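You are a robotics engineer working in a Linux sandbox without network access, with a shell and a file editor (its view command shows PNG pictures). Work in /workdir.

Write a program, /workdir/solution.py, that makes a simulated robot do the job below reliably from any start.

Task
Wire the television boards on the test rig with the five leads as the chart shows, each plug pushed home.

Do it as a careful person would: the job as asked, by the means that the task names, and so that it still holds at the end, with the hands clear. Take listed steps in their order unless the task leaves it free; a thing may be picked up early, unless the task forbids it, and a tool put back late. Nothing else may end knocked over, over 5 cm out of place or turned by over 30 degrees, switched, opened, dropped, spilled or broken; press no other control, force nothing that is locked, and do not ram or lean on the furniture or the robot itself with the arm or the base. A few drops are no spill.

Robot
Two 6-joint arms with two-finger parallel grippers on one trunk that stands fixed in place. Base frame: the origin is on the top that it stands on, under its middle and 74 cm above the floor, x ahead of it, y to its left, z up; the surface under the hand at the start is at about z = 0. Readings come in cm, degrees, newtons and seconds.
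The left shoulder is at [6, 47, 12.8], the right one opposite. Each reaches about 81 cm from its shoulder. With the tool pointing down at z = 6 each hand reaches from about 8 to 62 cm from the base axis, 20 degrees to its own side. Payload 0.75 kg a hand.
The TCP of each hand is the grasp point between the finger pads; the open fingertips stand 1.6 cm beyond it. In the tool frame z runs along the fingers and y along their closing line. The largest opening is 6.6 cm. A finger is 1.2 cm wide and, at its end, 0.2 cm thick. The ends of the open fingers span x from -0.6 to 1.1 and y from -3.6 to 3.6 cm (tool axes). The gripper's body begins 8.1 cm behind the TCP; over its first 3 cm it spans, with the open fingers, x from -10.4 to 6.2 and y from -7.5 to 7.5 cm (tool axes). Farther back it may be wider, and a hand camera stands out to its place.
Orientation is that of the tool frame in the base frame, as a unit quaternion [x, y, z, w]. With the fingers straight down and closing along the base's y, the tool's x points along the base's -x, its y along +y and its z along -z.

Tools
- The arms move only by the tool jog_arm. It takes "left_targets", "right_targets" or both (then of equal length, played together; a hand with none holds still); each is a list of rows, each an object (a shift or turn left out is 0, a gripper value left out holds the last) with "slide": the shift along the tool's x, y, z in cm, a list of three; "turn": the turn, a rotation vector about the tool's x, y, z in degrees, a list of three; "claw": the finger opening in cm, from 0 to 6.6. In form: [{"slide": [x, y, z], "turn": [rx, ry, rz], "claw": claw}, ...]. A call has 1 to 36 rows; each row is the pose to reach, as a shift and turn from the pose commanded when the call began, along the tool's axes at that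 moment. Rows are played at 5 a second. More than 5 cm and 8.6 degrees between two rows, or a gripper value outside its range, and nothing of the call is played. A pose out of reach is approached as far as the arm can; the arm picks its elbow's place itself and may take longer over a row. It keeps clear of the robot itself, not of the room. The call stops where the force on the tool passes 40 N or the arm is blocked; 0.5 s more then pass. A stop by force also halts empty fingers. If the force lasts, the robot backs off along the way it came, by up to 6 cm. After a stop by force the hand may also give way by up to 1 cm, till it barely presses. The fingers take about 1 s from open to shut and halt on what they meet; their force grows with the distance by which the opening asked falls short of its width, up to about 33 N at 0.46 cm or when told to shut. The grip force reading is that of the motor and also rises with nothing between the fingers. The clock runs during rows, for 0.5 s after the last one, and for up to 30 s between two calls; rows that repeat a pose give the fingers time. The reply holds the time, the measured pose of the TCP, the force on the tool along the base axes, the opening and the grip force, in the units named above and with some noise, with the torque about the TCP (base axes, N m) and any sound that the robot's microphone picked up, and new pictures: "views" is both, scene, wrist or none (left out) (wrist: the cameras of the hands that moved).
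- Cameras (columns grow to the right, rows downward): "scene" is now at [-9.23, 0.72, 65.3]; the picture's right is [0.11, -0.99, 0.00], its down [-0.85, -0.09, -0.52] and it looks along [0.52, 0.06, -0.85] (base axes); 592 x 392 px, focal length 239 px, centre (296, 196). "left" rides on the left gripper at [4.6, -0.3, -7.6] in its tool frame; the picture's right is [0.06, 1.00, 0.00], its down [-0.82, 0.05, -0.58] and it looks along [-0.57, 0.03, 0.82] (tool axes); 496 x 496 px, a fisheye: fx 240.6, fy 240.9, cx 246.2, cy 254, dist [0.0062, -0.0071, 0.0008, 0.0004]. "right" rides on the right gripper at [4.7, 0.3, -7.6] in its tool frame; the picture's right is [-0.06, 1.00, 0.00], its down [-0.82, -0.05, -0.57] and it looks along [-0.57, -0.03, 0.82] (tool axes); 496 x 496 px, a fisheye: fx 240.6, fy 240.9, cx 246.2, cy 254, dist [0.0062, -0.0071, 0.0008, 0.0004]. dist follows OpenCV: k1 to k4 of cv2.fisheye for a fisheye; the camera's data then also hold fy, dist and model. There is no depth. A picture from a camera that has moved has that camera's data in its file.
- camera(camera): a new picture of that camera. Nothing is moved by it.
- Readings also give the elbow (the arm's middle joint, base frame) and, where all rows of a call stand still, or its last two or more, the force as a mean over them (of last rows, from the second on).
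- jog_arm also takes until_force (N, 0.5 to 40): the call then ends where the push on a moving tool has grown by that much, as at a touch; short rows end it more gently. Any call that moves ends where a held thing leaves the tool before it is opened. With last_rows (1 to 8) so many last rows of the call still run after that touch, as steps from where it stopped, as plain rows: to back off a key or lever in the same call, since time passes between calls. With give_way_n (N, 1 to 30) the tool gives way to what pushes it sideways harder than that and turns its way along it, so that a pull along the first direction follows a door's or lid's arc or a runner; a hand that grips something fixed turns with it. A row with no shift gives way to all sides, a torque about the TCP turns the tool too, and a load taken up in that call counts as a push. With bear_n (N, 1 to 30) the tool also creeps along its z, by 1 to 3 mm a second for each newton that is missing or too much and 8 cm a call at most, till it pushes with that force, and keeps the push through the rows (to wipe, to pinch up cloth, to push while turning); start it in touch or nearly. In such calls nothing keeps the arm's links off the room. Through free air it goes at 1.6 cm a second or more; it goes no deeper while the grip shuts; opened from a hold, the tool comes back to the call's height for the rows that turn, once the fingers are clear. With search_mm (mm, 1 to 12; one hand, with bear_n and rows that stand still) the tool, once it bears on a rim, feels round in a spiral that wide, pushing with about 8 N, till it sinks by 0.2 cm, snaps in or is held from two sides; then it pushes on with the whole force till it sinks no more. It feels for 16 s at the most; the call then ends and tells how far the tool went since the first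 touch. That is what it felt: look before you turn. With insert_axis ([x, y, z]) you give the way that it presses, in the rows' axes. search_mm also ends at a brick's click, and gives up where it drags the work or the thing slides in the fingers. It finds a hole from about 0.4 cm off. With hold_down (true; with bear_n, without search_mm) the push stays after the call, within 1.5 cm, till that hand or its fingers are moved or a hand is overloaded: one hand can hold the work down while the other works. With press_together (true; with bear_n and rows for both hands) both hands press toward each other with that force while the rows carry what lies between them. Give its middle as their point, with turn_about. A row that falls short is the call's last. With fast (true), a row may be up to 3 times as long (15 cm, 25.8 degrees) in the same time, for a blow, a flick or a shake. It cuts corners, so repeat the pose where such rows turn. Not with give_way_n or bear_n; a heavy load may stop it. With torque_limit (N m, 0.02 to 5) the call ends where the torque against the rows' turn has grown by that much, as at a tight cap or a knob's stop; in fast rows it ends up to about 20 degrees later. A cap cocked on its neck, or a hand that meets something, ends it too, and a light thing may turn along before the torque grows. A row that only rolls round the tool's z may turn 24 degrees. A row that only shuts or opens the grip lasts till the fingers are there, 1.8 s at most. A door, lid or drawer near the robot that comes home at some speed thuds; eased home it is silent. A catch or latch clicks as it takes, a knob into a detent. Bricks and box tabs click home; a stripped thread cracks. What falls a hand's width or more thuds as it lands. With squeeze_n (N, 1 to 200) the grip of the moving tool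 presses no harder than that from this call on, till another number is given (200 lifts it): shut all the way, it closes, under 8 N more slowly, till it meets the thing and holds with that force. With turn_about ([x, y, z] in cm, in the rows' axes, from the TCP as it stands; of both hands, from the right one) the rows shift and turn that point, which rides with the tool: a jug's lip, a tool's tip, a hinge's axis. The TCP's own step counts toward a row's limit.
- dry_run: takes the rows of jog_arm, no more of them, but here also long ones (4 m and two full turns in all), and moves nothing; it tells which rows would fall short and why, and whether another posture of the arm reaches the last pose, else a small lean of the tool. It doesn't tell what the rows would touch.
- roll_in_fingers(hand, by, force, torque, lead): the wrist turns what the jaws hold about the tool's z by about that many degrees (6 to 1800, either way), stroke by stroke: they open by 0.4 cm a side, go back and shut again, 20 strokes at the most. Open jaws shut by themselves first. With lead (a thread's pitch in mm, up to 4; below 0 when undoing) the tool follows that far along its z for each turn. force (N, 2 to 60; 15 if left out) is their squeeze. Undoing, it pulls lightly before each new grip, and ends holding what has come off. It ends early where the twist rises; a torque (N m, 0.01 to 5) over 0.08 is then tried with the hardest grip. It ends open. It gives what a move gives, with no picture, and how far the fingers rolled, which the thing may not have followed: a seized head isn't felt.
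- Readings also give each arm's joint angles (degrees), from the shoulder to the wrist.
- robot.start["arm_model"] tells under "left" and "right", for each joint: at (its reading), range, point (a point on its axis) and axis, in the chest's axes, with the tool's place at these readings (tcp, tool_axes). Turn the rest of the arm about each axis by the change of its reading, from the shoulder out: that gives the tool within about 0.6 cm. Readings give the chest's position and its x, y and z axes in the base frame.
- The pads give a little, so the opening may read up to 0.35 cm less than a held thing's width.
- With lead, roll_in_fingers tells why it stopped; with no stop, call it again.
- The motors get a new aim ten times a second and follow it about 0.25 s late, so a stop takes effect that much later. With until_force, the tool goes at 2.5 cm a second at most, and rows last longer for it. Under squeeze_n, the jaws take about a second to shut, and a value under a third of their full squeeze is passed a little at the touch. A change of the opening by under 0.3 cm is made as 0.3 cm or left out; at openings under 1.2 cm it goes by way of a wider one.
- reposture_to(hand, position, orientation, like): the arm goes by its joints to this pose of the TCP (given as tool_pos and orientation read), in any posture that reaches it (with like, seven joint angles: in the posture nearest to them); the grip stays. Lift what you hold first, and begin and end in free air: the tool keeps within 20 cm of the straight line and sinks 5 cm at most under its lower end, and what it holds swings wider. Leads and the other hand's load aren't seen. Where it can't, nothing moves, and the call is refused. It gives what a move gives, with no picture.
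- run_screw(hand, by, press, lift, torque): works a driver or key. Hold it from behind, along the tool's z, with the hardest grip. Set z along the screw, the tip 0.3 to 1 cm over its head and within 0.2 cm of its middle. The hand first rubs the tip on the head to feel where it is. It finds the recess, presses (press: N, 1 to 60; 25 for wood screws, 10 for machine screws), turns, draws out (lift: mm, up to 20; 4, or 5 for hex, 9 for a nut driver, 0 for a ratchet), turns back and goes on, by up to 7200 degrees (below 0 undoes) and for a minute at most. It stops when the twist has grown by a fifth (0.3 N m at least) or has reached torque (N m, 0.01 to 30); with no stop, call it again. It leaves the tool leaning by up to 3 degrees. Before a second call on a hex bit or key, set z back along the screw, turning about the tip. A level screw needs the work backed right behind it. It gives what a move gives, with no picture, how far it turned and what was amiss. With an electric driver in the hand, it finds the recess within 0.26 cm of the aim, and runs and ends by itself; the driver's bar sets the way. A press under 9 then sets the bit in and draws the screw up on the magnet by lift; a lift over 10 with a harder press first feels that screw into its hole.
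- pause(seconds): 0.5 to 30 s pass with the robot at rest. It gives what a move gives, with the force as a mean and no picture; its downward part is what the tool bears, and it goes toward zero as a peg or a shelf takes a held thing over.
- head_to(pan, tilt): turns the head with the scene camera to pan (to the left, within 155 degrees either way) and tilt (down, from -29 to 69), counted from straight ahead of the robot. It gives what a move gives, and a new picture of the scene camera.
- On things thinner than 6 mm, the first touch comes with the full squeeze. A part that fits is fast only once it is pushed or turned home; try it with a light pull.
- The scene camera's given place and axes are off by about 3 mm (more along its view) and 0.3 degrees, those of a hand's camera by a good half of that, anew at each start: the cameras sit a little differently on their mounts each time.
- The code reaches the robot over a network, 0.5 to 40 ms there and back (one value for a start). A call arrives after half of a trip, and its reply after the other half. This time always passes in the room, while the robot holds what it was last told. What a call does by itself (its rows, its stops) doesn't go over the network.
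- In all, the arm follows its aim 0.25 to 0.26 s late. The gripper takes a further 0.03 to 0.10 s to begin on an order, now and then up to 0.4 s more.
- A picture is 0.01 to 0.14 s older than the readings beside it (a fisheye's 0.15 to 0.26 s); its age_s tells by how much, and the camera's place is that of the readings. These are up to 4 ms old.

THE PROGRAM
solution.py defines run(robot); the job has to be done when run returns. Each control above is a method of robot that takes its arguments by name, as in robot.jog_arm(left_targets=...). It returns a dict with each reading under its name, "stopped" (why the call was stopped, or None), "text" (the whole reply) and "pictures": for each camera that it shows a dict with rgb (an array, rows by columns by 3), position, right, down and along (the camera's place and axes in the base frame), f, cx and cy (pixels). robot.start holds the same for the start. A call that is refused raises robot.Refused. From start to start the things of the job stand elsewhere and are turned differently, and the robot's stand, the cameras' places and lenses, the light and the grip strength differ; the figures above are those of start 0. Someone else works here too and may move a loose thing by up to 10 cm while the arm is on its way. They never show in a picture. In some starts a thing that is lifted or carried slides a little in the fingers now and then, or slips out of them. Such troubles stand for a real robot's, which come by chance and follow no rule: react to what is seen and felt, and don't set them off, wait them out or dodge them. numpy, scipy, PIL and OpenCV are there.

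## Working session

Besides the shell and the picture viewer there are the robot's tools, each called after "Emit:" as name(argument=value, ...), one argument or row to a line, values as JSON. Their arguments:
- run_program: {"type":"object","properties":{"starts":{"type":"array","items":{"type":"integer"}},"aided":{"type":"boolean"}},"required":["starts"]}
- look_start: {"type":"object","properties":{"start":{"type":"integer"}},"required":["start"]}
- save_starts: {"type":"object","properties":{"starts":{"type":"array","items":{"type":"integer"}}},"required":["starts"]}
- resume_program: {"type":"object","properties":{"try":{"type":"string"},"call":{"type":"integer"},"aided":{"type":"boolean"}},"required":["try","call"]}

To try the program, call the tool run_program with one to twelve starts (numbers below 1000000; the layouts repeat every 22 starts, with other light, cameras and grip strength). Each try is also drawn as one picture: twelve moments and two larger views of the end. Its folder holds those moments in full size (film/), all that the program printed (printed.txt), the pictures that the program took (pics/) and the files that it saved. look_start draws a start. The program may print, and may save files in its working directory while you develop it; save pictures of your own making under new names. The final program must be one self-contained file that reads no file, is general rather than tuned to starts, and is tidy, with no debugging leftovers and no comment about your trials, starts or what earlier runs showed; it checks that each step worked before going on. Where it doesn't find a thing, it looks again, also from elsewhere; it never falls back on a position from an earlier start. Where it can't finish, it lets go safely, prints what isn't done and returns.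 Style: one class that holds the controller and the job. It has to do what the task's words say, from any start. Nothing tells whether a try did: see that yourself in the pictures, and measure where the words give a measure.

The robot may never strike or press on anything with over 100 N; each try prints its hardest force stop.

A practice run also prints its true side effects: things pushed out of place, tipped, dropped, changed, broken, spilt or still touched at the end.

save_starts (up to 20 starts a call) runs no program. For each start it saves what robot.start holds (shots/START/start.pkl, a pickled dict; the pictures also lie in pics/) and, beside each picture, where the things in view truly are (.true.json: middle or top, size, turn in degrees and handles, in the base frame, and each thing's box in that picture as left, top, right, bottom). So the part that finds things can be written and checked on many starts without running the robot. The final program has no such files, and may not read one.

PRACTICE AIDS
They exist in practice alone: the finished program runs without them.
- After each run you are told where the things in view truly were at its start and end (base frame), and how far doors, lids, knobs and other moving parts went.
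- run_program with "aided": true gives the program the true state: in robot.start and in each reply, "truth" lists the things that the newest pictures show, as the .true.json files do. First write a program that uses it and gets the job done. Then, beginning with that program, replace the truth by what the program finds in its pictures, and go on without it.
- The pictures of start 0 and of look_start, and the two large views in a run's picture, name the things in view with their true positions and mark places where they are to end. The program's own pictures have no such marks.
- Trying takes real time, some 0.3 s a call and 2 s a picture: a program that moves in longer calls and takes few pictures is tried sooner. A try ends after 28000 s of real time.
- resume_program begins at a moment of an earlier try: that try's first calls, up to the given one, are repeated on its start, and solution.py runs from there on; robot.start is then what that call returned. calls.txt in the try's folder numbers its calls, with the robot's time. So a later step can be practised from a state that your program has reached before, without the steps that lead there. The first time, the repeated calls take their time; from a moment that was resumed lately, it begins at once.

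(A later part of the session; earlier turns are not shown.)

View /workdir/dev/v/a.png

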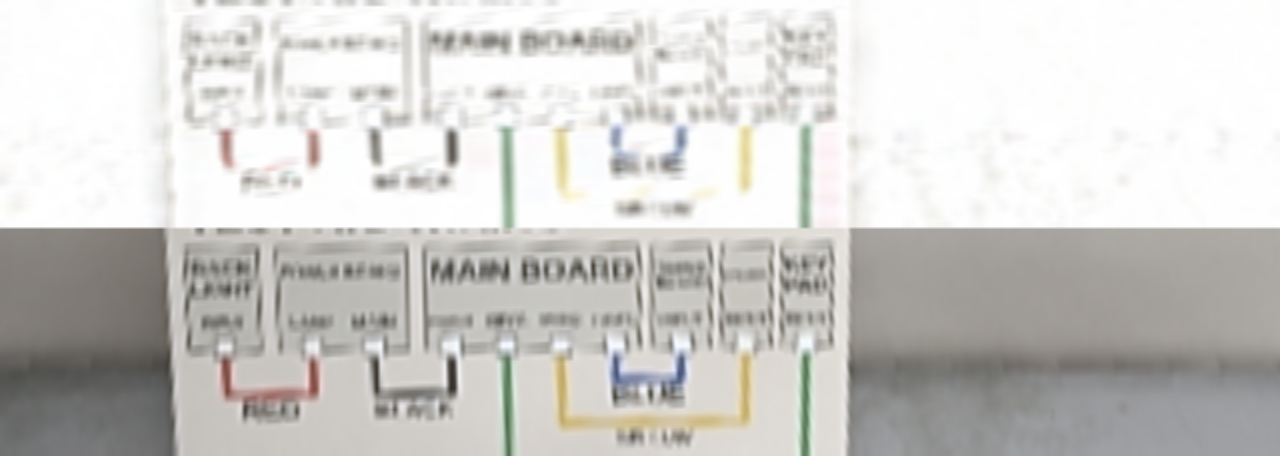

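```bash
cd /workdir && ls . src dev runs && cat src/10_head.py
```

```text
.:
dev
final.py
pics
runs
shots
solution.py
src
start0

dev:
ba.py
ba2.py
ba3.py
base_explore.py
bl.py
cam.py
dbg.py
edge.py
fing.py
fr.py
kin.py
lab.py
lay.py
mk.sh
mont.py
pl0.py
poses0.pkl
poses1.pkl
poses2.pkl
rec.py
show.py
st.py
t_chart.py
t_chart0.py
t_chart1.py
t_scene.py
t_wrist.py
tail.py
v
x1.py
x2.py
x3.py

runs:
002_start1
003_start0
004_start0
005_start0
006_start0
007_start0
008_start0

src:
10_head.py
20_class.py
30_job.py
"""Wire the television boards on the test rig as the chart shows.

The head camera reads the chart and finds the rig and the loose plugs.  The hand
cameras then do the fine work: a model of the rig's edges tells where the hand
truly is, and a model of the plug tells how the plug lies or is held.

Lengths are in cm, angles in radians unless named otherwise, poses are 4 x 4
matrices.  The job is done in the rig's frame: x = 0 is the plane of the
sockets' faces with x pointing into them, y = 0 the middle of the main board and
z = 0 the table.  A plug's frame sits in the middle of its body, x toward its tip.
"""
from collections import Counter
from types import SimpleNamespace

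import cv2
import numpy as np
from scipy.ndimage import gaussian_filter1d
from scipy.signal import find_peaks
from scipy.spatial.transform import Rotation

DEG = np.pi / 180
HANDS = ("left", "right")

# The rig; sockets are counted from the left, as on the chart.
SOCKET_Y = (29.41, 21.05, 15.14, 7.82, 2.61, -2.61, -7.82, -14.15, -20.36, -26.17)
WIDE_SOCKETS = (2, 3, 6, 7)
MOUTH_Z = 3.83
FACE_X, AXIS_Z = 0.08, 3.87  # where a held plug's tip is when it meets a socket's mouth
NAME_PLATES = ((26.04, 32.82), (11.96, 24.24), (-10.09, 10.09),
               (-16.84, -11.40), (-22.66, -18.04), (-28.50, -23.84))

# The leads: the hue of each as a direction among the colours, and its plugs' widths.
HUES = {"red": (2, -1, -1), "yellow": (1.15, 0.6, -1.75), "green": (-1.3, 1.7, -0.4),
        "blue": (-1.35, -0.3, 1.65), "black": None}
INKS = {"red": (0.25, 0.85, 0.85), "yellow": (0.1, 0.3, 0.85), "green": (0.85, 0.45, 0.75),
        "blue": (0.85, 0.7, 0.25), "black": (0.8, 0.8, 0.8)}  # the light that each line of the chart absorbs
BODY_WIDTH = {"red": 1.4, "yellow": 1.4, "green": 1.4, "blue": 1.7, "black": 1.7}
BODY_HALF_LENGTH = 1.0
BODY_HALF_HEIGHT = 0.5
TIP_END = 1.7

# A finger's outline as its hand camera sees it: tool axes, y counted from the pad.
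FINGER_HEEL, FINGER_TOE = (0.848, 0.034, 1.764), (-0.138, -0.009, 1.644)
FINGER_FRONT, FINGER_BACK = (-2.864, 0.755, -5.882), (1.636, 2.07, -2.46)
FINGER_OUTLINE = (FINGER_BACK, FINGER_HEEL, FINGER_TOE, FINGER_FRONT, (-2.2, 0.75, -7.6),
                  (1.6, 3.3, -7.6), (2.4, 3.2, -5.4), (2.2, 4.2, -3.4))

# The joints from shoulder to wrist: stiffness (N cm per radian) and half the play that friction leaves.
JOINT_STIFFNESS = np.array([1.28, 5.5, 4.3, 1.15, 2.4, 0.15]) * 100 / DEG
JOINT_PLAY = np.array([0.20, 0.58, 0.45, 0.28, 0.28, 0.20]) * DEG
JOINT_SAG = np.array([0, -0.7, -0.4, 0, 0, 0]) * DEG  # what the arm's weight adds to a command, at first guess

# How far an arm's readings may be off: joint zeros, the rig's place and turn,
# and a rest at the tool that holds only near the pose where it was seen.
ERROR_SPREAD = np.r_[np.array([0.7, 0.7, 0.7, 3.5, 3.5, 3.5]) * DEG, 0.8, 0.8, 0.3, 1.2 * DEG,
                     0.14, 0.14, 0.14, 0.45 * DEG, 0.45 * DEG, 0.45 * DEG]

OPEN = 6.6
TRAVEL_Z = 13.0
TILT = 15 * DEG  # forward lean of the fingers, which lets the hand camera see the sockets' faces


# ---------------------------------------------------------------- poses

def pose(shift=(0, 0, 0), turn=(0, 0, 0)):
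    """The pose with this origin and this rotation vector."""
    matrix = np.eye(4)
    matrix[:3, :3] = cv2.Rodrigues(np.array(turn, float))[0]
    matrix[:3, 3] = shift
    return matrix


def framed(origin, axes):
    """The pose with this origin and these three axes."""
    return pose(origin, Rotation.from_matrix(np.transpose(axes)).as_rotvec())


def twist(matrix):
    """A pose's origin and rotation vector as one vector of six."""
    return np.r_[matrix[:3, 3], Rotation.from_matrix(matrix[:3, :3]).as_rotvec()]


def inverse(matrix):
    result = np.eye(4)
    result[:3, :3] = matrix[:3, :3].T
    result[:3, 3] = -matrix[:3, :3].T @ matrix[:3, 3]
    return result


def apply(matrix, points):
    return np.asarray(points, float) @ matrix[:3, :3].T + matrix[:3, 3]


def heading(matrix):
    """The turn of a pose about the vertical, taken from its y axis."""
    return np.arctan2(-matrix[0, 1], matrix[1, 1])


def hand_pose(point, yaw=0.0, tilt=TILT):
    """The tool at a point, fingers down and leaning forward, its camera behind them."""
    return pose(point, (0, 0, yaw)) @ pose(turn=(0, np.pi - tilt, 0))


def grip_pose(tilt, back=0.0):
    """The tool in a lying plug's frame: the fingertips beside its body, their heels just clear of the table."""
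    heel, toe = apply(hand_pose((0, 0, 0), tilt=tilt), (FINGER_HEEL, FINGER_TOE))
    return hand_pose((-0.08 - back - (heel[0] + toe[0]) / 2, 0, 0.08 - BODY_HALF_HEIGHT - min(heel[2], toe[2])), tilt=tilt)


def laid_flat(plug):
    return pose(plug[:3, 3], (0, 0, heading(plug)))


def centred(plug):
    """A plug's pose in the tool's frame once the closing fingers have squared it up."""
    along = unit(plug[:3, 0] * (1, 0, 1))
    return framed(plug[:3, 3] * (1, 0, 1), [along, (0, 1, 0), np.cross(along, (0, 1, 0))])


def between(start, end, share):
    step = twist(inverse(start) @ end) * share
    return start @ pose(step[:3], step[3:])


def steps_between(start, end, length, angle):
    """The poses after each of the equal steps, no longer than given, that lead from start to end."""
    whole = twist(inverse(start) @ end)
    count = int(np.ceil(max(np.linalg.norm(whole[:3]) / length, np.linalg.norm(whole[3:]) / angle, 1)))
    return [between(start, end, (k + 1) / count) for k in range(count)]


def as_row(step):
    """A step of the tool as a row for jog_arm."""
    step = twist(step)
    return {"slide": step[:3].tolist(), "turn": (step[3:] / DEG).tolist()}


def unit(vectors):
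    vectors = np.asarray(vectors, float)
    return vectors / np.maximum(np.linalg.norm(vectors, axis=-1, keepdims=True), 1e-12)


# ---------------------------------------------------------------- pictures

def camera_pose(picture):
    """The camera's pose in the base frame, as given with the picture."""
    return framed(picture["position"], [picture["right"], picture["down"], picture["along"]])


def project(picture, points):
    """The pixels of points given in the camera's frame."""
    focal = np.array([picture["f"], picture.get("fy", picture["f"])])
    centre = np.array([picture["cx"], picture["cy"]])
    if picture.get("model") != "fisheye":
        return points[..., :2] / np.maximum(points[..., 2:], 1e-3) * focal + centre
    radius = np.maximum(np.hypot(points[..., 0], points[..., 1]), 1e-9)
    angle = np.arctan2(radius, points[..., 2])
    bent = angle * np.polyval([*picture["dist"][::-1], 1.0], angle ** 2)
    return points[..., :2] * (bent / radius)[..., None] * focal + centre


def sample(image, pixels, interpolation=cv2.INTER_LINEAR):
    """An image's values on a grid of pixel positions; zero outside it."""
    pixels = pixels.astype(np.float32)
    return cv2.remap(image, pixels[..., 0], pixels[..., 1], interpolation)


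def ramp(values, low, high):
    return np.clip((values - low) / (high - low), 0, 1)


def make_view(picture, camera, clear):
    """A picture with its camera's pose and the mask of its usable pixels, white balanced."""
    rgb = picture["rgb"].astype(np.float32)
    usable = rgb[clear]
    level = usable.mean(1)
    pale = (level > np.percentile(level, 40)) & (np.ptp(usable, axis=1) < 0.3 * level) & (usable.max(1) < 252)
    white = np.median(usable[pale] if pale.sum() > 200 else usable, axis=0)
    rgb *= 160 / np.maximum(white, 1)
    return SimpleNamespace(picture=picture, camera=camera, clear=clear, rgb=rgb, grey=rgb.mean(2))


def plane_view(view, frame, xs, ys):
    """A view's colours and usable mask on the grid xs by ys of a frame's plane z = 0."""
    grid = np.stack(np.broadcast_arrays(xs[:, None], ys[None, :], 0.0), -1)
    pixels = project(view.picture, apply(inverse(view.camera) @ frame, grid))
    return sample(view.rgb, pixels), sample(view.clear.astype(np.float32), pixels) > 0.99


def tint(rgb, colour):
    """How much of a lead's hue each pixel holds (for black: how dark it is), in grey levels."""
    if HUES[colour] is None:
        return -rgb.mean(-1)
    return rgb @ unit(HUES[colour]).astype(np.float32)


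def saturation(rgb, colour):
    """A pixel's tint relative to its brightness, less what it holds of other hues."""
    level = rgb.mean(-1)
    chroma = np.linalg.norm(rgb - level[..., None], axis=-1)
    along = tint(rgb, colour)
    across = np.sqrt(np.maximum(chroma ** 2 - along ** 2, 0))
    return (along - 1.2 * across) / (level + 25)


# ---------------------------------------------------------------- edge models

def edge_rows(start, end, faces, inward, spacing, channel=0, weight=1.0):
    """Sample points of one edge: place, direction, both faces' normals, brighter side, channel, weight."""
    start, end = np.array(start, float), np.array(end, float)
    count = max(1, round(np.linalg.norm(end - start) / spacing))
    return [np.r_[start + (end - start) * (k + 1) / (count + 1), unit(end - start), *faces, inward, channel, weight]
            for k in range(count)]


def box_rows(box, spacing, open_back=False, **kind):
    """The edges of a box that is brighter than what lies around it."""
    box, axes, rows = np.array(box, float), np.eye(3), []
    for axis, first, second in ((0, 1, 2), (1, 0, 2), (2, 0, 1)):
        for i, j in ((0, 0), (0, 1), (1, 0), (1, 1)):
            if open_back is not False and first == 0 and i == open_back:
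                continue
            ends = box.copy()
            ends[:, first], ends[:, second] = box[i, first], box[j, second]
            faces = (axes[first] * (2 * i - 1), axes[second] * (2 * j - 1))
            rows += edge_rows(*ends, faces, -faces[0] - faces[1], spacing, **kind)
    return rows


def edge_model(rows, boxes=()):
    rows = np.array(rows)
    return SimpleNamespace(points=rows[:, :3], along=rows[:, 3:6], faces=rows[:, 6:12].reshape(-1, 2, 3),
                           inward=rows[:, 12:15], channel=rows[:, 15].astype(int), weight=rows[:, 16],
                           boxes=np.array(boxes, float).reshape(-1, 2, 3))


def rig_model(plugged=()):
    """The sockets, their label blocks and the name plates; plugs in the given sockets hide a part."""
    rows, boxes = [], []
    flat = ((-1, 0, 0), (1, 0, 0))
    for socket, y in enumerate(SOCKET_Y):
        block, label = ((0, y - 1.05, 3.0), (1.49, y + 1.05, 4.68)), ((1.49, y - 2.27, 3.0), (3.06, y + 2.27, 4.64))
        rows += box_rows(block, 0.4, open_back=1) + box_rows(label, 0.5, weight=0.8)
        boxes += [block, label]
        half = 0.634 if socket in WIDE_SOCKETS else 0.478
        for side in (-1, 1):
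            z = MOUTH_Z + side * 0.322
            rows += edge_rows((0, y - half, z), (0, y + half, z), flat, (0, 0, side), 0.25, weight=1.5)
            rows += edge_rows((0, y + side * half, 3.51), (0, y + side * half, 4.15), flat, (0, side, 0), 0.3, weight=1.5)
        if socket in plugged:
            boxes += [((-2.2, y - 0.95, 3.25), (-0.03, y + 0.95, 4.45)), ((-6, y - 0.5, 3.0), (-2.2, y + 0.5, 4.2))]
    for low, high in NAME_PLATES:
        rows += edge_rows((0.395, low, 0.94), (0.395, high, 0.94), flat, (0, 0, -1), 0.6, weight=0.8)
        for y, side in ((low, 1), (high, -1)):
            rows += edge_rows((0.395, y, 0.05), (0.395, y, 0.9), flat, (0, side, 0), 0.4, weight=0.8)
    return edge_model(rows, boxes)


def plug_model(colour):
    """A plug's body, told by its tint (channel 1), and its pale tip."""
    half = BODY_WIDTH[colour] / 2
    body = ((-0.985, -half + 0.015, -0.475), (0.985, half - 0.015, 0.475))
    tip = ((0.985, -half + 0.3, -0.215), (TIP_END, half - 0.3, 0.215))
    sleeve = ((-2.5, -0.4, -0.36), (-0.985, 0.4, 0.36))
    return edge_model(box_rows(body, 0.22, channel=1) + box_rows(tip, 0.22, open_back=0), (body, tip, sleeve))


def finger_points(points, opening, side):
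    return (np.array(points, float) + (0, opening / 2, 0)) * (1, side, 1)


def finger_model(opening):
    """The dark fingers' outlines in the tool's frame."""
    rows, flat = [], ((1, 0, 0), (-1, 0, 0))
    for side in (-1, 1):
        back, heel, toe, front = finger_points(FINGER_OUTLINE[:4], opening, side)
        rows += edge_rows(toe, front, flat, (0, -side, 0), 0.5) + edge_rows(heel, toe, flat, (0, -side, 0), 0.4)
        rows += edge_rows(heel, 0.85 * back + 0.15 * heel, flat, (0, side, 0), 0.35)
    return edge_model(rows)


def lens_mask(picture):
    """The pixels that a camera's lens covers."""
    rows, columns = np.indices(picture["rgb"].shape[:2])
    if picture.get("model") != "fisheye":
        return rows >= 0
    return np.hypot(columns - picture["cx"], rows - picture["cy"]) < 255


def hand_mask(picture, mount, opening, margin=2):
    """The pixels of a hand camera that the hand itself leaves free."""
    covered = np.zeros(picture["rgb"].shape[:2], np.uint8)
    for side in (-1, 1):
        corners = finger_points(FINGER_OUTLINE, opening, side)
        outline = np.linspace(corners, np.roll(corners, -1, 0), 12, axis=1).reshape(-1, 3)
        cv2.fillPoly(covered, [project(picture, apply(inverse(mount), outline)).round().astype(np.int32)], 1)
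    around = np.linspace(-9, 9, 25)[:, None] * (0, 1, 0) + (-2.3, 0, -6.3)
    rim = project(picture, apply(inverse(mount), around)).round().astype(np.int32)
    cv2.fillPoly(covered, [np.r_[rim, rim[::-1] + (0, 400)].astype(np.int32)], 1)
    covered = cv2.dilate(covered, cv2.getStructuringElement(cv2.MORPH_ELLIPSE, (2 * margin + 1,) * 2))
    return lens_mask(picture) & (covered == 0)


def plug_mask(picture, to_camera):
    """The pixels that a plug and the first piece of its cord may cover."""
    corners = [(x, y, z) for x in (-3, 1.1) for y in (-0.95, 0.95) for z in (-0.6, 0.6)]
    corners += [(TIP_END + 0.15, y, 0.35) for y in (-0.7, 0.7)]
    covered = np.zeros(picture["rgb"].shape[:2], np.uint8)
    cv2.fillConvexPoly(covered, cv2.convexHull(project(picture, apply(to_camera, corners)).round().astype(np.int32)), 1)
    return covered > 0


# ---------------------------------------------------------------- fitting a model to a picture

def behind_boxes(points, eye, boxes):
    """Which points some box hides from the eye."""
    if not len(boxes):
        return np.zeros(len(points), bool)
    toward = eye - points
    toward = np.where(np.abs(toward) < 1e-9, 1e-9, toward)[:, None]
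    low, high = (boxes[:, 0] + 0.02 - points[:, None]) / toward, (boxes[:, 1] - 0.02 - points[:, None]) / toward
    enter, leave = np.minimum(low, high).max(2), np.maximum(low, high).min(2)
    return ((leave > enter) & (leave > 0) & (enter < 1)).any(1)


def visible_edges(view, model, to_camera, clear):
    """The model's edge points in sight: index, pixel, normal toward the brighter side, and whether that side is known."""
    eye = inverse(to_camera)[:3, 3]
    facing = np.einsum("nij,nj->ni", model.faces, unit(eye - model.points))
    pixels = project(view.picture, apply(to_camera, model.points))
    cell = pixels.round().astype(int)
    inside = ((cell >= 4) & (cell < np.array(clear.shape[::-1]) - 4)).all(1)
    index = np.flatnonzero(inside & (facing.max(1) > 0.08))
    index = index[clear[cell[index, 1], cell[index, 0]]]
    index = index[~behind_boxes(model.points[index], eye, model.boxes)]
    points, pixels = model.points[index], pixels[index]
    along = project(view.picture, apply(to_camera, points + 0.01 * model.along[index])) - pixels
    inward = project(view.picture, apply(to_camera, points + 0.01 * model.inward[index])) - pixels
    normals = unit(along[:, ::-1] * (1, -1))
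    normals *= np.where((normals * inward).sum(1) < 0, -1, 1)[:, None]
    return index, pixels, normals, facing[index].min(1) < 0.12


def edge_offsets(channels, which, pixels, normals, signed, reach):
    """For each point, how far along its normal the nearest clear edge lies, and that edge's slope."""
    steps = np.arange(-reach - 3, reach + 3.01, 0.5)
    sideways = np.linspace(-1.8, 1.8, 4)[None, None, :, None] * (normals[:, ::-1] * (1, -1))[:, None, None]
    grid = (pixels[:, None, None] + steps[None, :, None, None] * normals[:, None, None] + sideways)
    profiles = np.array([sample(image, grid.reshape(len(pixels), -1, 2), cv2.INTER_CUBIC) for image in channels])
    rows = np.arange(len(pixels))
    profiles = profiles[np.where(signed, which, 0), rows].reshape(len(pixels), len(steps), -1).mean(2)
    slope = 2 * gaussian_filter1d(profiles, 1.6, axis=1, order=1)
    slope = np.where(signed[:, None], slope, np.abs(slope))
    middle = slope[:, 1:-1]
    peaks = (middle >= slope[:, :-2]) & (middle > slope[:, 2:]) & (np.abs(steps[1:-1]) <= reach) & (middle > 0)
    merit = np.where(peaks, np.sqrt(np.abs(middle)) * np.exp(-(steps[1:-1] / reach) ** 2), 0)
    best = merit.argmax(1) + 1
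    before, peak, after = slope[rows, best - 1], slope[rows, best], slope[rows, best + 1]
    offsets = steps[best] + 0.25 * (before - after) / np.minimum(before - 2 * peak + after, -1e-6)
    found = merit.max(1) > 0
    return np.where(found, offsets, 0), np.where(found, peak, 0)


def best_shift(channels, clear, model, edges, span, rolls):
    """The pixels to which a shift and one of the rolls best lay the edge points on the picture's edges."""
    index, pixels, normals, signed = edges
    slopes = []
    for image in channels:
        smooth = cv2.GaussianBlur(image, (0, 0), 1.2)
        slopes.append([np.pad(cv2.Sobel(smooth, cv2.CV_32F, *order) * clear / 8, span + 40) for order in ((1, 0), (0, 1))])
    middle, size = pixels.mean(0), 2 * span + 1
    near = 1 - 0.15 * (np.hypot(*(np.indices((size, size)) - span)) / span) ** 2
    best_score, best_pixels = -np.inf, pixels
    for roll in rolls:
        rolled = middle + (pixels - middle) @ pose(turn=(0, 0, roll))[:2, :2].T
        score = np.zeros((size, size), np.float32)
        for k, (u, v), normal, known in zip(index, rolled.round().astype(int) + 40, normals, signed):
            across, down = (part[v:v + size, u:u + size] for part in slopes[model.channel[k] if known else 0])
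            slope = np.tanh((across * normal[0] + down * normal[1]) / 9)
            score += model.weight[k] * (slope if known else 0.5 * np.abs(slope))
        score *= near
        if score.max() > best_score:
            v, u = np.unravel_index(score.argmax(), score.shape)
            best_score, best_pixels = score.max(), rolled + (u - span, v - span)
    return best_pixels


def fit_model(view, model, place, prior, channels=None, clear=None, span=0, rolls=(0,), reaches=(4, 3, 2, 2)):
    """The twist that lays a model on a view's edges.

    place(twist) gives the pose that takes the model into the camera's frame, and prior is the
    twist's covariance.  With span, the model is first sought that many pixels around.  The
    result holds the twist, its covariance, and the number and share of edge points that agree.
    """
    channels = channels or [view.grey]
    clear = view.clear if clear is None else clear
    stiffness, state = np.linalg.inv(prior), np.zeros(6)
    result = SimpleNamespace(twist=state, covariance=prior, count=0, share=0.0)

    def settle(state, points, pixels, normals, weights, scale):
        def misses(state):
            return ((project(view.picture, apply(place(state), points)) - pixels) * normals).sum(1)
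        for _ in range(3):
            miss = misses(state)
            slopes = np.array([(misses(state + step) - miss) / 1e-5 for step in np.eye(6) * 1e-5])
            trust = weights / (1 + (miss / scale) ** 2) / 0.7 ** 2
            information = (slopes * trust) @ slopes.T + stiffness
            state = state - np.linalg.solve(information, slopes @ (trust * miss) + stiffness @ state)
        return state, np.linalg.inv(information), misses(state)

    for reach in ((None,) if span else ()) + tuple(reaches):
        index, pixels, normals, signed = edges = visible_edges(view, model, place(state), clear)
        if len(index) < 8:
            return result
        points = model.points[index]
        if reach is None:
            moved = best_shift(channels, clear, model, edges, span, rolls)
            both = np.repeat(np.eye(2), len(index), 0)
            state = settle(state, np.r_[points, points], np.r_[moved, moved], both, np.full(len(both), 2 / len(index)), 1e3)[0]
            continue
        offsets, slopes = edge_offsets(channels, model.channel[index], pixels, normals, signed, reach)
        weights = model.weight[index] * ramp(slopes, 1.5, 10) * np.where(signed, 1, 0.6)
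        state, covariance, miss = settle(state, points, pixels + offsets[:, None] * normals, normals, weights, reach / 3.5)
    agree = (np.abs(miss) < 1.0) & (slopes > 3) & signed
    return SimpleNamespace(twist=state, covariance=covariance, count=int(agree.sum()), share=agree.sum() / max(signed.sum(), 1))


def fit_plug(view, colour, guess, spread, clear=None, **search):
    """A plug's pose near a guess, with the fit; spread is the guess's uncertainty along and about the plug's axes."""
    to_camera = inverse(view.camera) @ guess
    prior = np.diag(np.square(spread)) if np.ndim(spread) == 1 else spread
    fit = fit_model(view, plug_model(colour), lambda x: to_camera @ pose(x[:3], x[3:]), prior,
                    [view.grey, tint(view.rgb, colour)], clear, **search)
    fit.pose = guess @ pose(fit.twist[:3], fit.twist[3:])
    return fit


# ---------------------------------------------------------------- finding things

def find_rig(view):
    """The rig's pose in the frame of the view's camera pose, from its blue main board and its edges."""
    xs, ys = np.arange(15, 70, 0.25), np.arange(-45, 45, 0.25)
    rgb, _ = plane_view(view, pose((0, 0, 3.0)), xs, ys)
    blue = ((rgb[..., 2] - rgb[..., 0]) / (rgb.mean(2) + 25) > 0.25).astype(np.uint8)
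    blue = cv2.morphologyEx(cv2.morphologyEx(blue, cv2.MORPH_CLOSE, np.ones((5, 5))), cv2.MORPH_OPEN, np.ones((7, 7)))
    count, labels, stats, _ = cv2.connectedComponentsWithStats(blue)
    if count < 2:
        return None
    rows, columns = np.nonzero(labels == 1 + stats[1:, cv2.CC_STAT_AREA].argmax())
    if not 17 < np.ptp(ys[columns]) < 25:
        return None
    guess = pose((np.percentile(xs[rows], 98) - 11.3, (ys[columns].min() + ys[columns].max()) / 2, 0))
    to_camera = inverse(view.camera) @ guess
    prior = np.diag(np.square((2, 2, 0.01, 1e-4, 1e-4, 8 * DEG)))
    fit = fit_model(view, rig_model(), lambda x: to_camera @ pose(x[:3], x[3:]), prior,
                    span=7, rolls=np.arange(-8, 8.1, 1.0) * DEG, reaches=(1.5, 1.5))
    return guess @ pose(fit.twist[:3], fit.twist[3:]) if fit.share > 0.3 else None


def read_chart(view):
    """Each lead's two sockets, from the chart's rows in which all ten line ends run side by side."""
    chart = pose((15, 0, 0), (0, -55 * DEG, 0))
    rgb, _ = plane_view(view, chart, np.arange(5, 24, 0.25), np.arange(48, -48, -0.15))
    rgb = cv2.blur(rgb, (1, 4))
    paper = cv2.morphologyEx(rgb, cv2.MORPH_CLOSE, np.ones((1, 17)))
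    names, inks, votes = list(INKS), unit(list(INKS.values())), Counter()
    for row in cv2.blur((paper - rgb) / np.maximum(paper, 100), (5, 1)):
        strokes = find_peaks(row.max(1), height=0.15, distance=14)[0]
        colours = [names[np.argmax(inks @ row[stroke])] for stroke in strokes]
        for first in range(len(colours) - len(SOCKET_Y) + 1):
            ports = tuple(colours[first:first + len(SOCKET_Y)])
            votes[ports] += all(ports.count(name) == 2 for name in names)
    ports, count = max(votes.items(), key=lambda vote: vote[1], default=((), 0))
    if count < 3 or count < 0.7 * sum(votes.values()):
        return None
    return {name: [socket for socket, port in enumerate(ports) if port == name] for name in names}


def plug_kernels(colour, yaw, step):
    """Masks of a plug seen from above: body, its flanks, tip, the tip's flanks, cord and the cord's flanks."""
    reach = np.arange(-round(3.4 / step), round(3.4 / step) + 1) * step
    along = reach[:, None] * np.cos(yaw) + reach[None, :] * np.sin(yaw)
    across = np.abs(reach[None, :] * np.cos(yaw) - reach[:, None] * np.sin(yaw))
    half = BODY_WIDTH[colour] / 2
    kernels = []
    for back, front, inner, outer in ((-0.85, 0.85, -1, half - 0.12), (-0.9, 0.9, half + 0.35, half + 0.8),
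                                      (1.2, 1.65, -1, half - 0.35), (1.35, 2.4, -1, half),
                                      (-2.9, -1.3, -1, 0.2), (-2.9, -1.5, 0.65, 1.1)):
        mask = ramp(np.minimum(np.minimum(along - back, front - along), np.minimum(across - inner, outer - across)),
                    -step / 2, step / 2)
        kernels.append((mask / mask.sum()).astype(np.float32))
    return kernels


def find_plugs(view, colour, xs, ys):
    """The plugs of a colour that lie on the table within the grid xs by ys, as (score, pose), best first."""
    step = xs[1] - xs[0]
    rgb, seen = plane_view(view, pose((0, 0, 0.7)), xs, ys)
    seen &= (xs < 0.3)[:, None]
    grey = np.where(seen, rgb.mean(2), 0).astype(np.float32)
    disc = cv2.getStructuringElement(cv2.MORPH_ELLIPSE, (round(3.2 / step) | 1,) * 2)
    table = cv2.morphologyEx(cv2.morphologyEx(grey, cv2.MORPH_OPEN, np.ones((round(1.1 / step) | 1,) * 2)), cv2.MORPH_CLOSE, disc)
    light = grey / np.maximum(table, 20)
    if HUES[colour] is None:
        plain = 1 - ramp(np.ptp(rgb, axis=2) / (grey + 25), 0.16, 0.3)
        match = ramp(1 - light, 0.12, 0.38) * plain
    else:
        match = ramp(saturation(rgb, colour), 0.04, 0.2)
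    match = (match * seen).astype(np.float32)
    pale = (ramp(light, 0.8, 1.3) * seen * (1 - match)).astype(np.float32)
    best, best_yaw = np.zeros_like(match), np.zeros_like(match)
    for yaw in np.arange(-180, 180, 7.5) * DEG:
        body, flanks, tip, front, cord, beside = plug_kernels(colour, yaw, step)
        filled = cv2.filter2D(match, -1, body)
        shape = cv2.filter2D(match, -1, 0.35 * (cord - beside) - 0.6 * flanks - 0.3 * front) + 0.25 * cv2.filter2D(pale, -1, tip)
        score = np.where(filled > 0.6, filled + shape, 0)
        best_yaw[score > best] = yaw
        best = np.maximum(best, score)
    found = []
    while best.max() > 0.75 and len(found) < 5:
        i, j = np.unravel_index(best.argmax(), best.shape)
        found.append((float(best[i, j]), pose((xs[i], ys[j], BODY_HALF_HEIGHT), (0, 0, best_yaw[i, j]))))
        best[np.hypot(xs[:, None] - xs[i], ys[None, :] - ys[j]) < 1.8] = 0
    return found


def spot_plugs(view, colour, centre, radius):
    """The fits of the loose plugs of a colour that a hand camera shows around a place, best first."""
    xs = np.arange(centre[0] - radius, min(centre[0] + radius, 3), 0.13)
    ys = np.arange(centre[1] - radius, centre[1] + radius, 0.13)
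    fits = []
    for score, guess in find_plugs(view, colour, xs, ys):
        fit = fit_plug(view, colour, guess, (0.3, 0.3, 0.12, 5 * DEG, 3 * DEG, 8 * DEG),
                       span=6, rolls=np.arange(-8, 9, 4) * DEG, reaches=(3, 2, 2))
        fit.score, fit.merit = score, score + fit.share
        if fit.count >= 16 and fit.merit > 1.75:
            fits.append(fit)
    return sorted(fits, key=lambda fit: -fit.merit)
```

```bash
cd /workdir && cat src/20_class.py
```

```text
# ---------------------------------------------------------------- the controller and the job

class Wiring:
    """Controls both arms and does the job."""

    def __init__(self, robot):
        self.robot = robot
        self.readings = robot.start
        self.to_rig = np.eye(4)
        self.plugged = {}
        self.last_seen = {}
        self.snapped = False
        self.arms = {hand: self.new_arm(hand) for hand in HANDS}

    # ------------------------------------------------------------ an arm's model

    def new_arm(self, hand):
        start, model = self.robot.start, self.robot.start["arm_model"][hand]
        chest = framed(start["chest position"], start["chest axes"])
        real = np.flatnonzero(np.any(model["axis"], axis=1))
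        arm = SimpleNamespace(
            hand=hand, real=real, zero=np.array(model["at"])[real] * DEG,
            axes=unit(np.array(model["axis"])[real]) @ chest[:3, :3].T,
            points=apply(chest, np.array(model["point"])[real]), flange=chest @ framed(model["tcp"], model["tool_axes"]),
            error=np.zeros(len(ERROR_SPREAD)), doubt=np.diag(ERROR_SPREAD ** 2), sag=JOINT_SAG.copy(),
            joints=None, anchored=False, parked=False, held=None)
        arm.command = self.read(arm)
        arm.mount = inverse(arm.command) @ camera_pose(start["pictures"][hand])
        return arm

    def kinematics(self, arm, joints):
        """The tool's pose in the base frame, and how each joint shifts and turns it."""
        frame, axes, points = np.eye(4), [], []
        for axis, point, angle in zip(arm.axes, arm.points, joints - arm.zero):
            axes.append(frame[:3, :3] @ axis)
            points.append(apply(frame, point))
            step = pose(turn=axis * angle)
            step[:3, 3] = point - step[:3, :3] @ point
            frame = frame @ step
        tool = frame @ arm.flange
        return tool, np.r_[np.cross(axes, tool[:3, 3] - points).T, np.transpose(axes)]

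    def solve(self, arm, tool, joints):
        """The joint angles near the given ones that put the tool at a pose of the base frame."""
        for _ in range(12):
            here, jacobian = self.kinematics(arm, joints)
            miss = np.r_[tool[:3, 3] - here[:3, 3], twist(tool @ inverse(here))[3:]]
            step = np.linalg.lstsq(jacobian, miss, rcond=1e-5)[0]
            joints = joints + step / max(1, np.abs(step).max() / 0.3)
            if np.abs(step).max() < 1e-3:
                break
        return joints

    def error_frames(self, error):
        """The estimated errors that come before and after an arm's joints."""
        return pose(error[6:9], (0, 0, error[9])) @ self.to_rig, pose(error[10:13], error[13:16])

    def tool(self, arm, error=None):
        """Where the tool truly is in the rig's frame, as far as is known."""
        error = arm.error if error is None else error
        before, after = self.error_frames(error)
        return before @ self.kinematics(arm, arm.joints + error[:6])[0] @ after

    def joints_for(self, arm, tool, joints):
        """The joint readings at which the tool truly has a pose of the rig's frame."""
        before, after = self.error_frames(arm.error)
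        return self.solve(arm, inverse(before) @ tool @ inverse(after), joints + arm.error[:6]) - arm.error[:6]

    def read(self, arm):
        """Take over an arm's latest readings; the error seen at the tool fades as it moves on."""
        name = arm.hand + "_"
        tool = pose(self.readings[name + "tool_pos"], Rotation.from_quat(self.readings[name + "orientation"]).as_rotvec())
        if arm.joints is not None:
            moved = twist(inverse(self.kinematics(arm, arm.joints)[0]) @ tool)
            keep = np.ones(len(ERROR_SPREAD))
            keep[10:] = np.exp(-0.005 - np.linalg.norm(moved[:3]) / 25 - np.linalg.norm(moved[3:]) / (60 * DEG))
            arm.error = arm.error * keep
            arm.doubt = arm.doubt * np.outer(keep, keep) + np.diag((1 - keep ** 2) * ERROR_SPREAD ** 2)
        arm.joints = self.solve(arm, tool, np.array(self.readings[name + "joint angles"])[arm.real] * DEG)
        arm.opening = self.readings[name + "width"]
        return tool

    # ------------------------------------------------------------ moving

    def play(self, arm, commands, claw=None, **options):
        """Send commanded poses of the base frame as rows; False if the robot stopped early."""
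        path = [arm.command]
        for command in commands:
            path += steps_between(path[-1], command, 4.8, 8.2 * DEG)
        for first in range(1, len(path), 36):
            rows = [as_row(inverse(arm.command) @ command) for command in path[first:first + 36]]
            if claw is not None:
                rows = [dict(row, claw=claw) for row in rows]
            self.readings = self.robot.jog_arm(**{arm.hand + "_targets": rows}, **options)
            self.read(arm)
            self.snapped |= "snap" in str(self.readings.get("heard"))
            arm.command = path[first + len(rows) - 1]
            if self.readings["stopped"]:
                arm.command, arm.anchored = self.kinematics(arm, arm.joints + arm.sag)[0], False
                return False
        return True

    def move(self, arm, *goals, pace=3.0, hold=2, push=(0, 0, 0), claw=None, **options):
        """Take the tool through poses of the rig's frame.

        Each joint's command leads by the play that friction leaves it, and by what it
        takes to exert the force push (rig axes) at the tool.
        """
        path = [self.tool(arm)]
        for goal in goals:
            path += steps_between(path[-1], goal, pace, 5 * DEG)
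        if np.linalg.norm(path[-1][:3, 3] - path[-2][:3, 3]) > 1:
            path.insert(-1, between(path[-2], path[-1], 0.7))
        joints, commands = arm.joints, []
        for tool in path[1:]:
            previous, joints = joints, self.joints_for(arm, tool, joints)
            way = np.clip((joints - previous) / (0.04 * DEG), -1, 1)
            load = self.kinematics(arm, joints)[1][:3].T @ self.to_rig[:3, :3].T @ push / JOINT_STIFFNESS
            aim = joints + arm.sag + JOINT_PLAY * way + load
            commands.append(self.kinematics(arm, aim)[0])
        arm.way, arm.goal = way, joints
        return self.play(arm, commands + commands[-1:] * hold, claw, **options)

    def go(self, arm, *goals, within=0.15, tries=3, **options):
        """Move through free air and close in on the last pose; False if it isn't reached.

        What the driven joints fall short by is learnt as their sag.
        """
        for attempt in range(tries):
            if not self.move(arm, *(goals[-1:] if attempt else goals), **options):
                return False
            short = np.clip(arm.goal - arm.joints, -0.5 * DEG, 0.5 * DEG) * (np.abs(arm.way) == 1)
            arm.sag = np.clip(arm.sag + short * (0.3 + 0.5 * ramp(np.abs(short), 0.2 * DEG, 0.5 * DEG)),
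                              JOINT_SAG - 1.2 * DEG, JOINT_SAG + 1.2 * DEG)
            miss = np.linalg.norm(self.tool(arm)[:3, 3] - goals[-1][:3, 3])
            if miss < within:
                break
        return miss < max(0.6, 2 * within)

    def grip(self, arm, opening):
        return self.play(arm, [arm.command] * 4, claw=opening)

    def can_reach(self, arm, *tools):
        """Whether the robot says that the tool gets to these poses of the rig's frame."""
        before, _ = self.error_frames(arm.error)
        rows, joints = [], arm.joints
        for tool in tools:
            joints = self.joints_for(arm, tool, joints)
            command = self.kinematics(arm, joints)[0]
            if np.linalg.norm(command[:3, 3] - apply(inverse(before), tool[:3, 3])) > 6:
                return False
            rows.append(as_row(inverse(arm.command) @ command))
        return not self.robot.dry_run(**{arm.hand + "_targets": rows}).get(arm.hand + " hand would fall short")

    def anchor(self, arm):
        """In free air, command the present pose outright, so that later rows count from a known one."""
        tool = self.kinematics(arm, arm.joints)[0]
        try:
            self.readings = self.robot.reposture_to(
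                hand=arm.hand, position=tool[:3, 3].tolist(), orientation=Rotation.from_matrix(tool[:3, :3]).as_quat().tolist(),
                like=list(self.readings[arm.hand + "_joint angles"]))
        except self.robot.Refused:
            return
        self.read(arm)
        arm.command, arm.sag, arm.anchored = tool, JOINT_SAG.copy(), True

    def rise(self, arm):
        """Back the tool out along its fingers, then take it up to the travel height."""
        tool = self.tool(arm)
        if tool[2, 3] < TRAVEL_Z - 2:
            out = tool @ pose((0, 0, -np.clip(7 - tool[2, 3], 1, 5)))
            self.move(arm, out, pace=1.5, hold=0)
            self.go(arm, hand_pose((*out[:2, 3], TRAVEL_Z), heading(out)), within=1)
        if not arm.anchored:
            self.anchor(arm)

    def park(self, arm):
        if not arm.parked:
            self.rise(arm)
            side = 1 if arm.hand == "left" else -1
            arm.parked = self.go(arm, self.to_rig @ hand_pose((29, 42 * side, 20), tilt=0), within=1.5, pace=4, claw=OPEN)

    def take_arm(self, *places):
        """The arm whose shoulder is nearest to the places of the rig's frame; the other one makes room."""
        arm = min(self.arms.values(), key=lambda arm: self.stretch(arm, *places))
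        for other in self.arms.values():
            if other is not arm:
                self.park(other)
        arm.parked = False
        return arm

    def stretch(self, arm, *places):
        """How far, over the table, the farthest of these places lies from an arm's shoulder."""
        shoulder = apply(self.to_rig, arm.points[0])
        return max(np.hypot(*(place[:2] - shoulder[:2])) for place in places)

    # ------------------------------------------------------------ looking

    def look(self, arm):
        """A hand camera's view, placed in the rig's frame."""
        picture = self.robot.camera(camera=arm.hand)["pictures"][arm.hand]
        return make_view(picture, self.tool(arm) @ arm.mount, hand_mask(picture, arm.mount, arm.opening))

    def calibrate_mount(self, arm):
        """Find how a hand camera truly sits from where it sees the fingers."""
        view = self.look(arm)
        prior = np.diag(np.square([0.2] * 3 + [0.15 * DEG] * 3))
        fit = fit_model(view, finger_model(arm.opening), lambda x: inverse(arm.mount @ pose(x[:3], x[3:])), prior,
                        clear=lens_mask(view.picture), span=12, reaches=(3, 2, 2))
        if fit.share > 0.5:
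            arm.mount = arm.mount @ pose(fit.twist[:3], fit.twist[3:])
        return fit.share > 0.5

    def sight_rig(self, arm, view):
        """Correct what is known of an arm's errors, and the view's place, by the rig in the view."""
        nudges = np.eye(len(ERROR_SPREAD)) * 1e-5
        to_camera = inverse(view.camera)
        effect = np.array([twist(to_camera @ self.tool(arm, arm.error + nudge) @ arm.mount) / 1e-5 for nudge in nudges]).T
        prior = effect @ arm.doubt @ effect.T
        stray = 240 * np.sqrt(np.diag(prior)[:2].max() / 15 ** 2 + np.diag(prior)[3:5].max())
        roll = np.sqrt(prior[5, 5])
        rolls = np.arange(-round(2.5 * roll / (1.5 * DEG)), round(2.5 * roll / (1.5 * DEG)) + 1) * 1.5 * DEG
        clear = view.clear if arm.held is None else view.clear & ~plug_mask(view.picture, inverse(arm.mount) @ arm.held)
        fit = fit_model(view, rig_model(self.plugged), lambda x: inverse(pose(x[:3], x[3:])) @ to_camera, prior, clear=clear,
                        span=int(np.clip(2.5 * stray, 6, 60)), rolls=rolls, reaches=(6, 4, 3, 2, 2) if stray > 8 else (3, 2, 2))
        fit.good = fit.count >= 14 and fit.share > 0.5
        if fit.good:
            gain = arm.doubt @ effect.T @ np.linalg.inv(prior)
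            arm.error = arm.error + gain @ fit.twist
            arm.doubt = arm.doubt - gain @ (prior - fit.covariance) @ gain.T
            view.camera = self.tool(arm) @ arm.mount
        return fit
```

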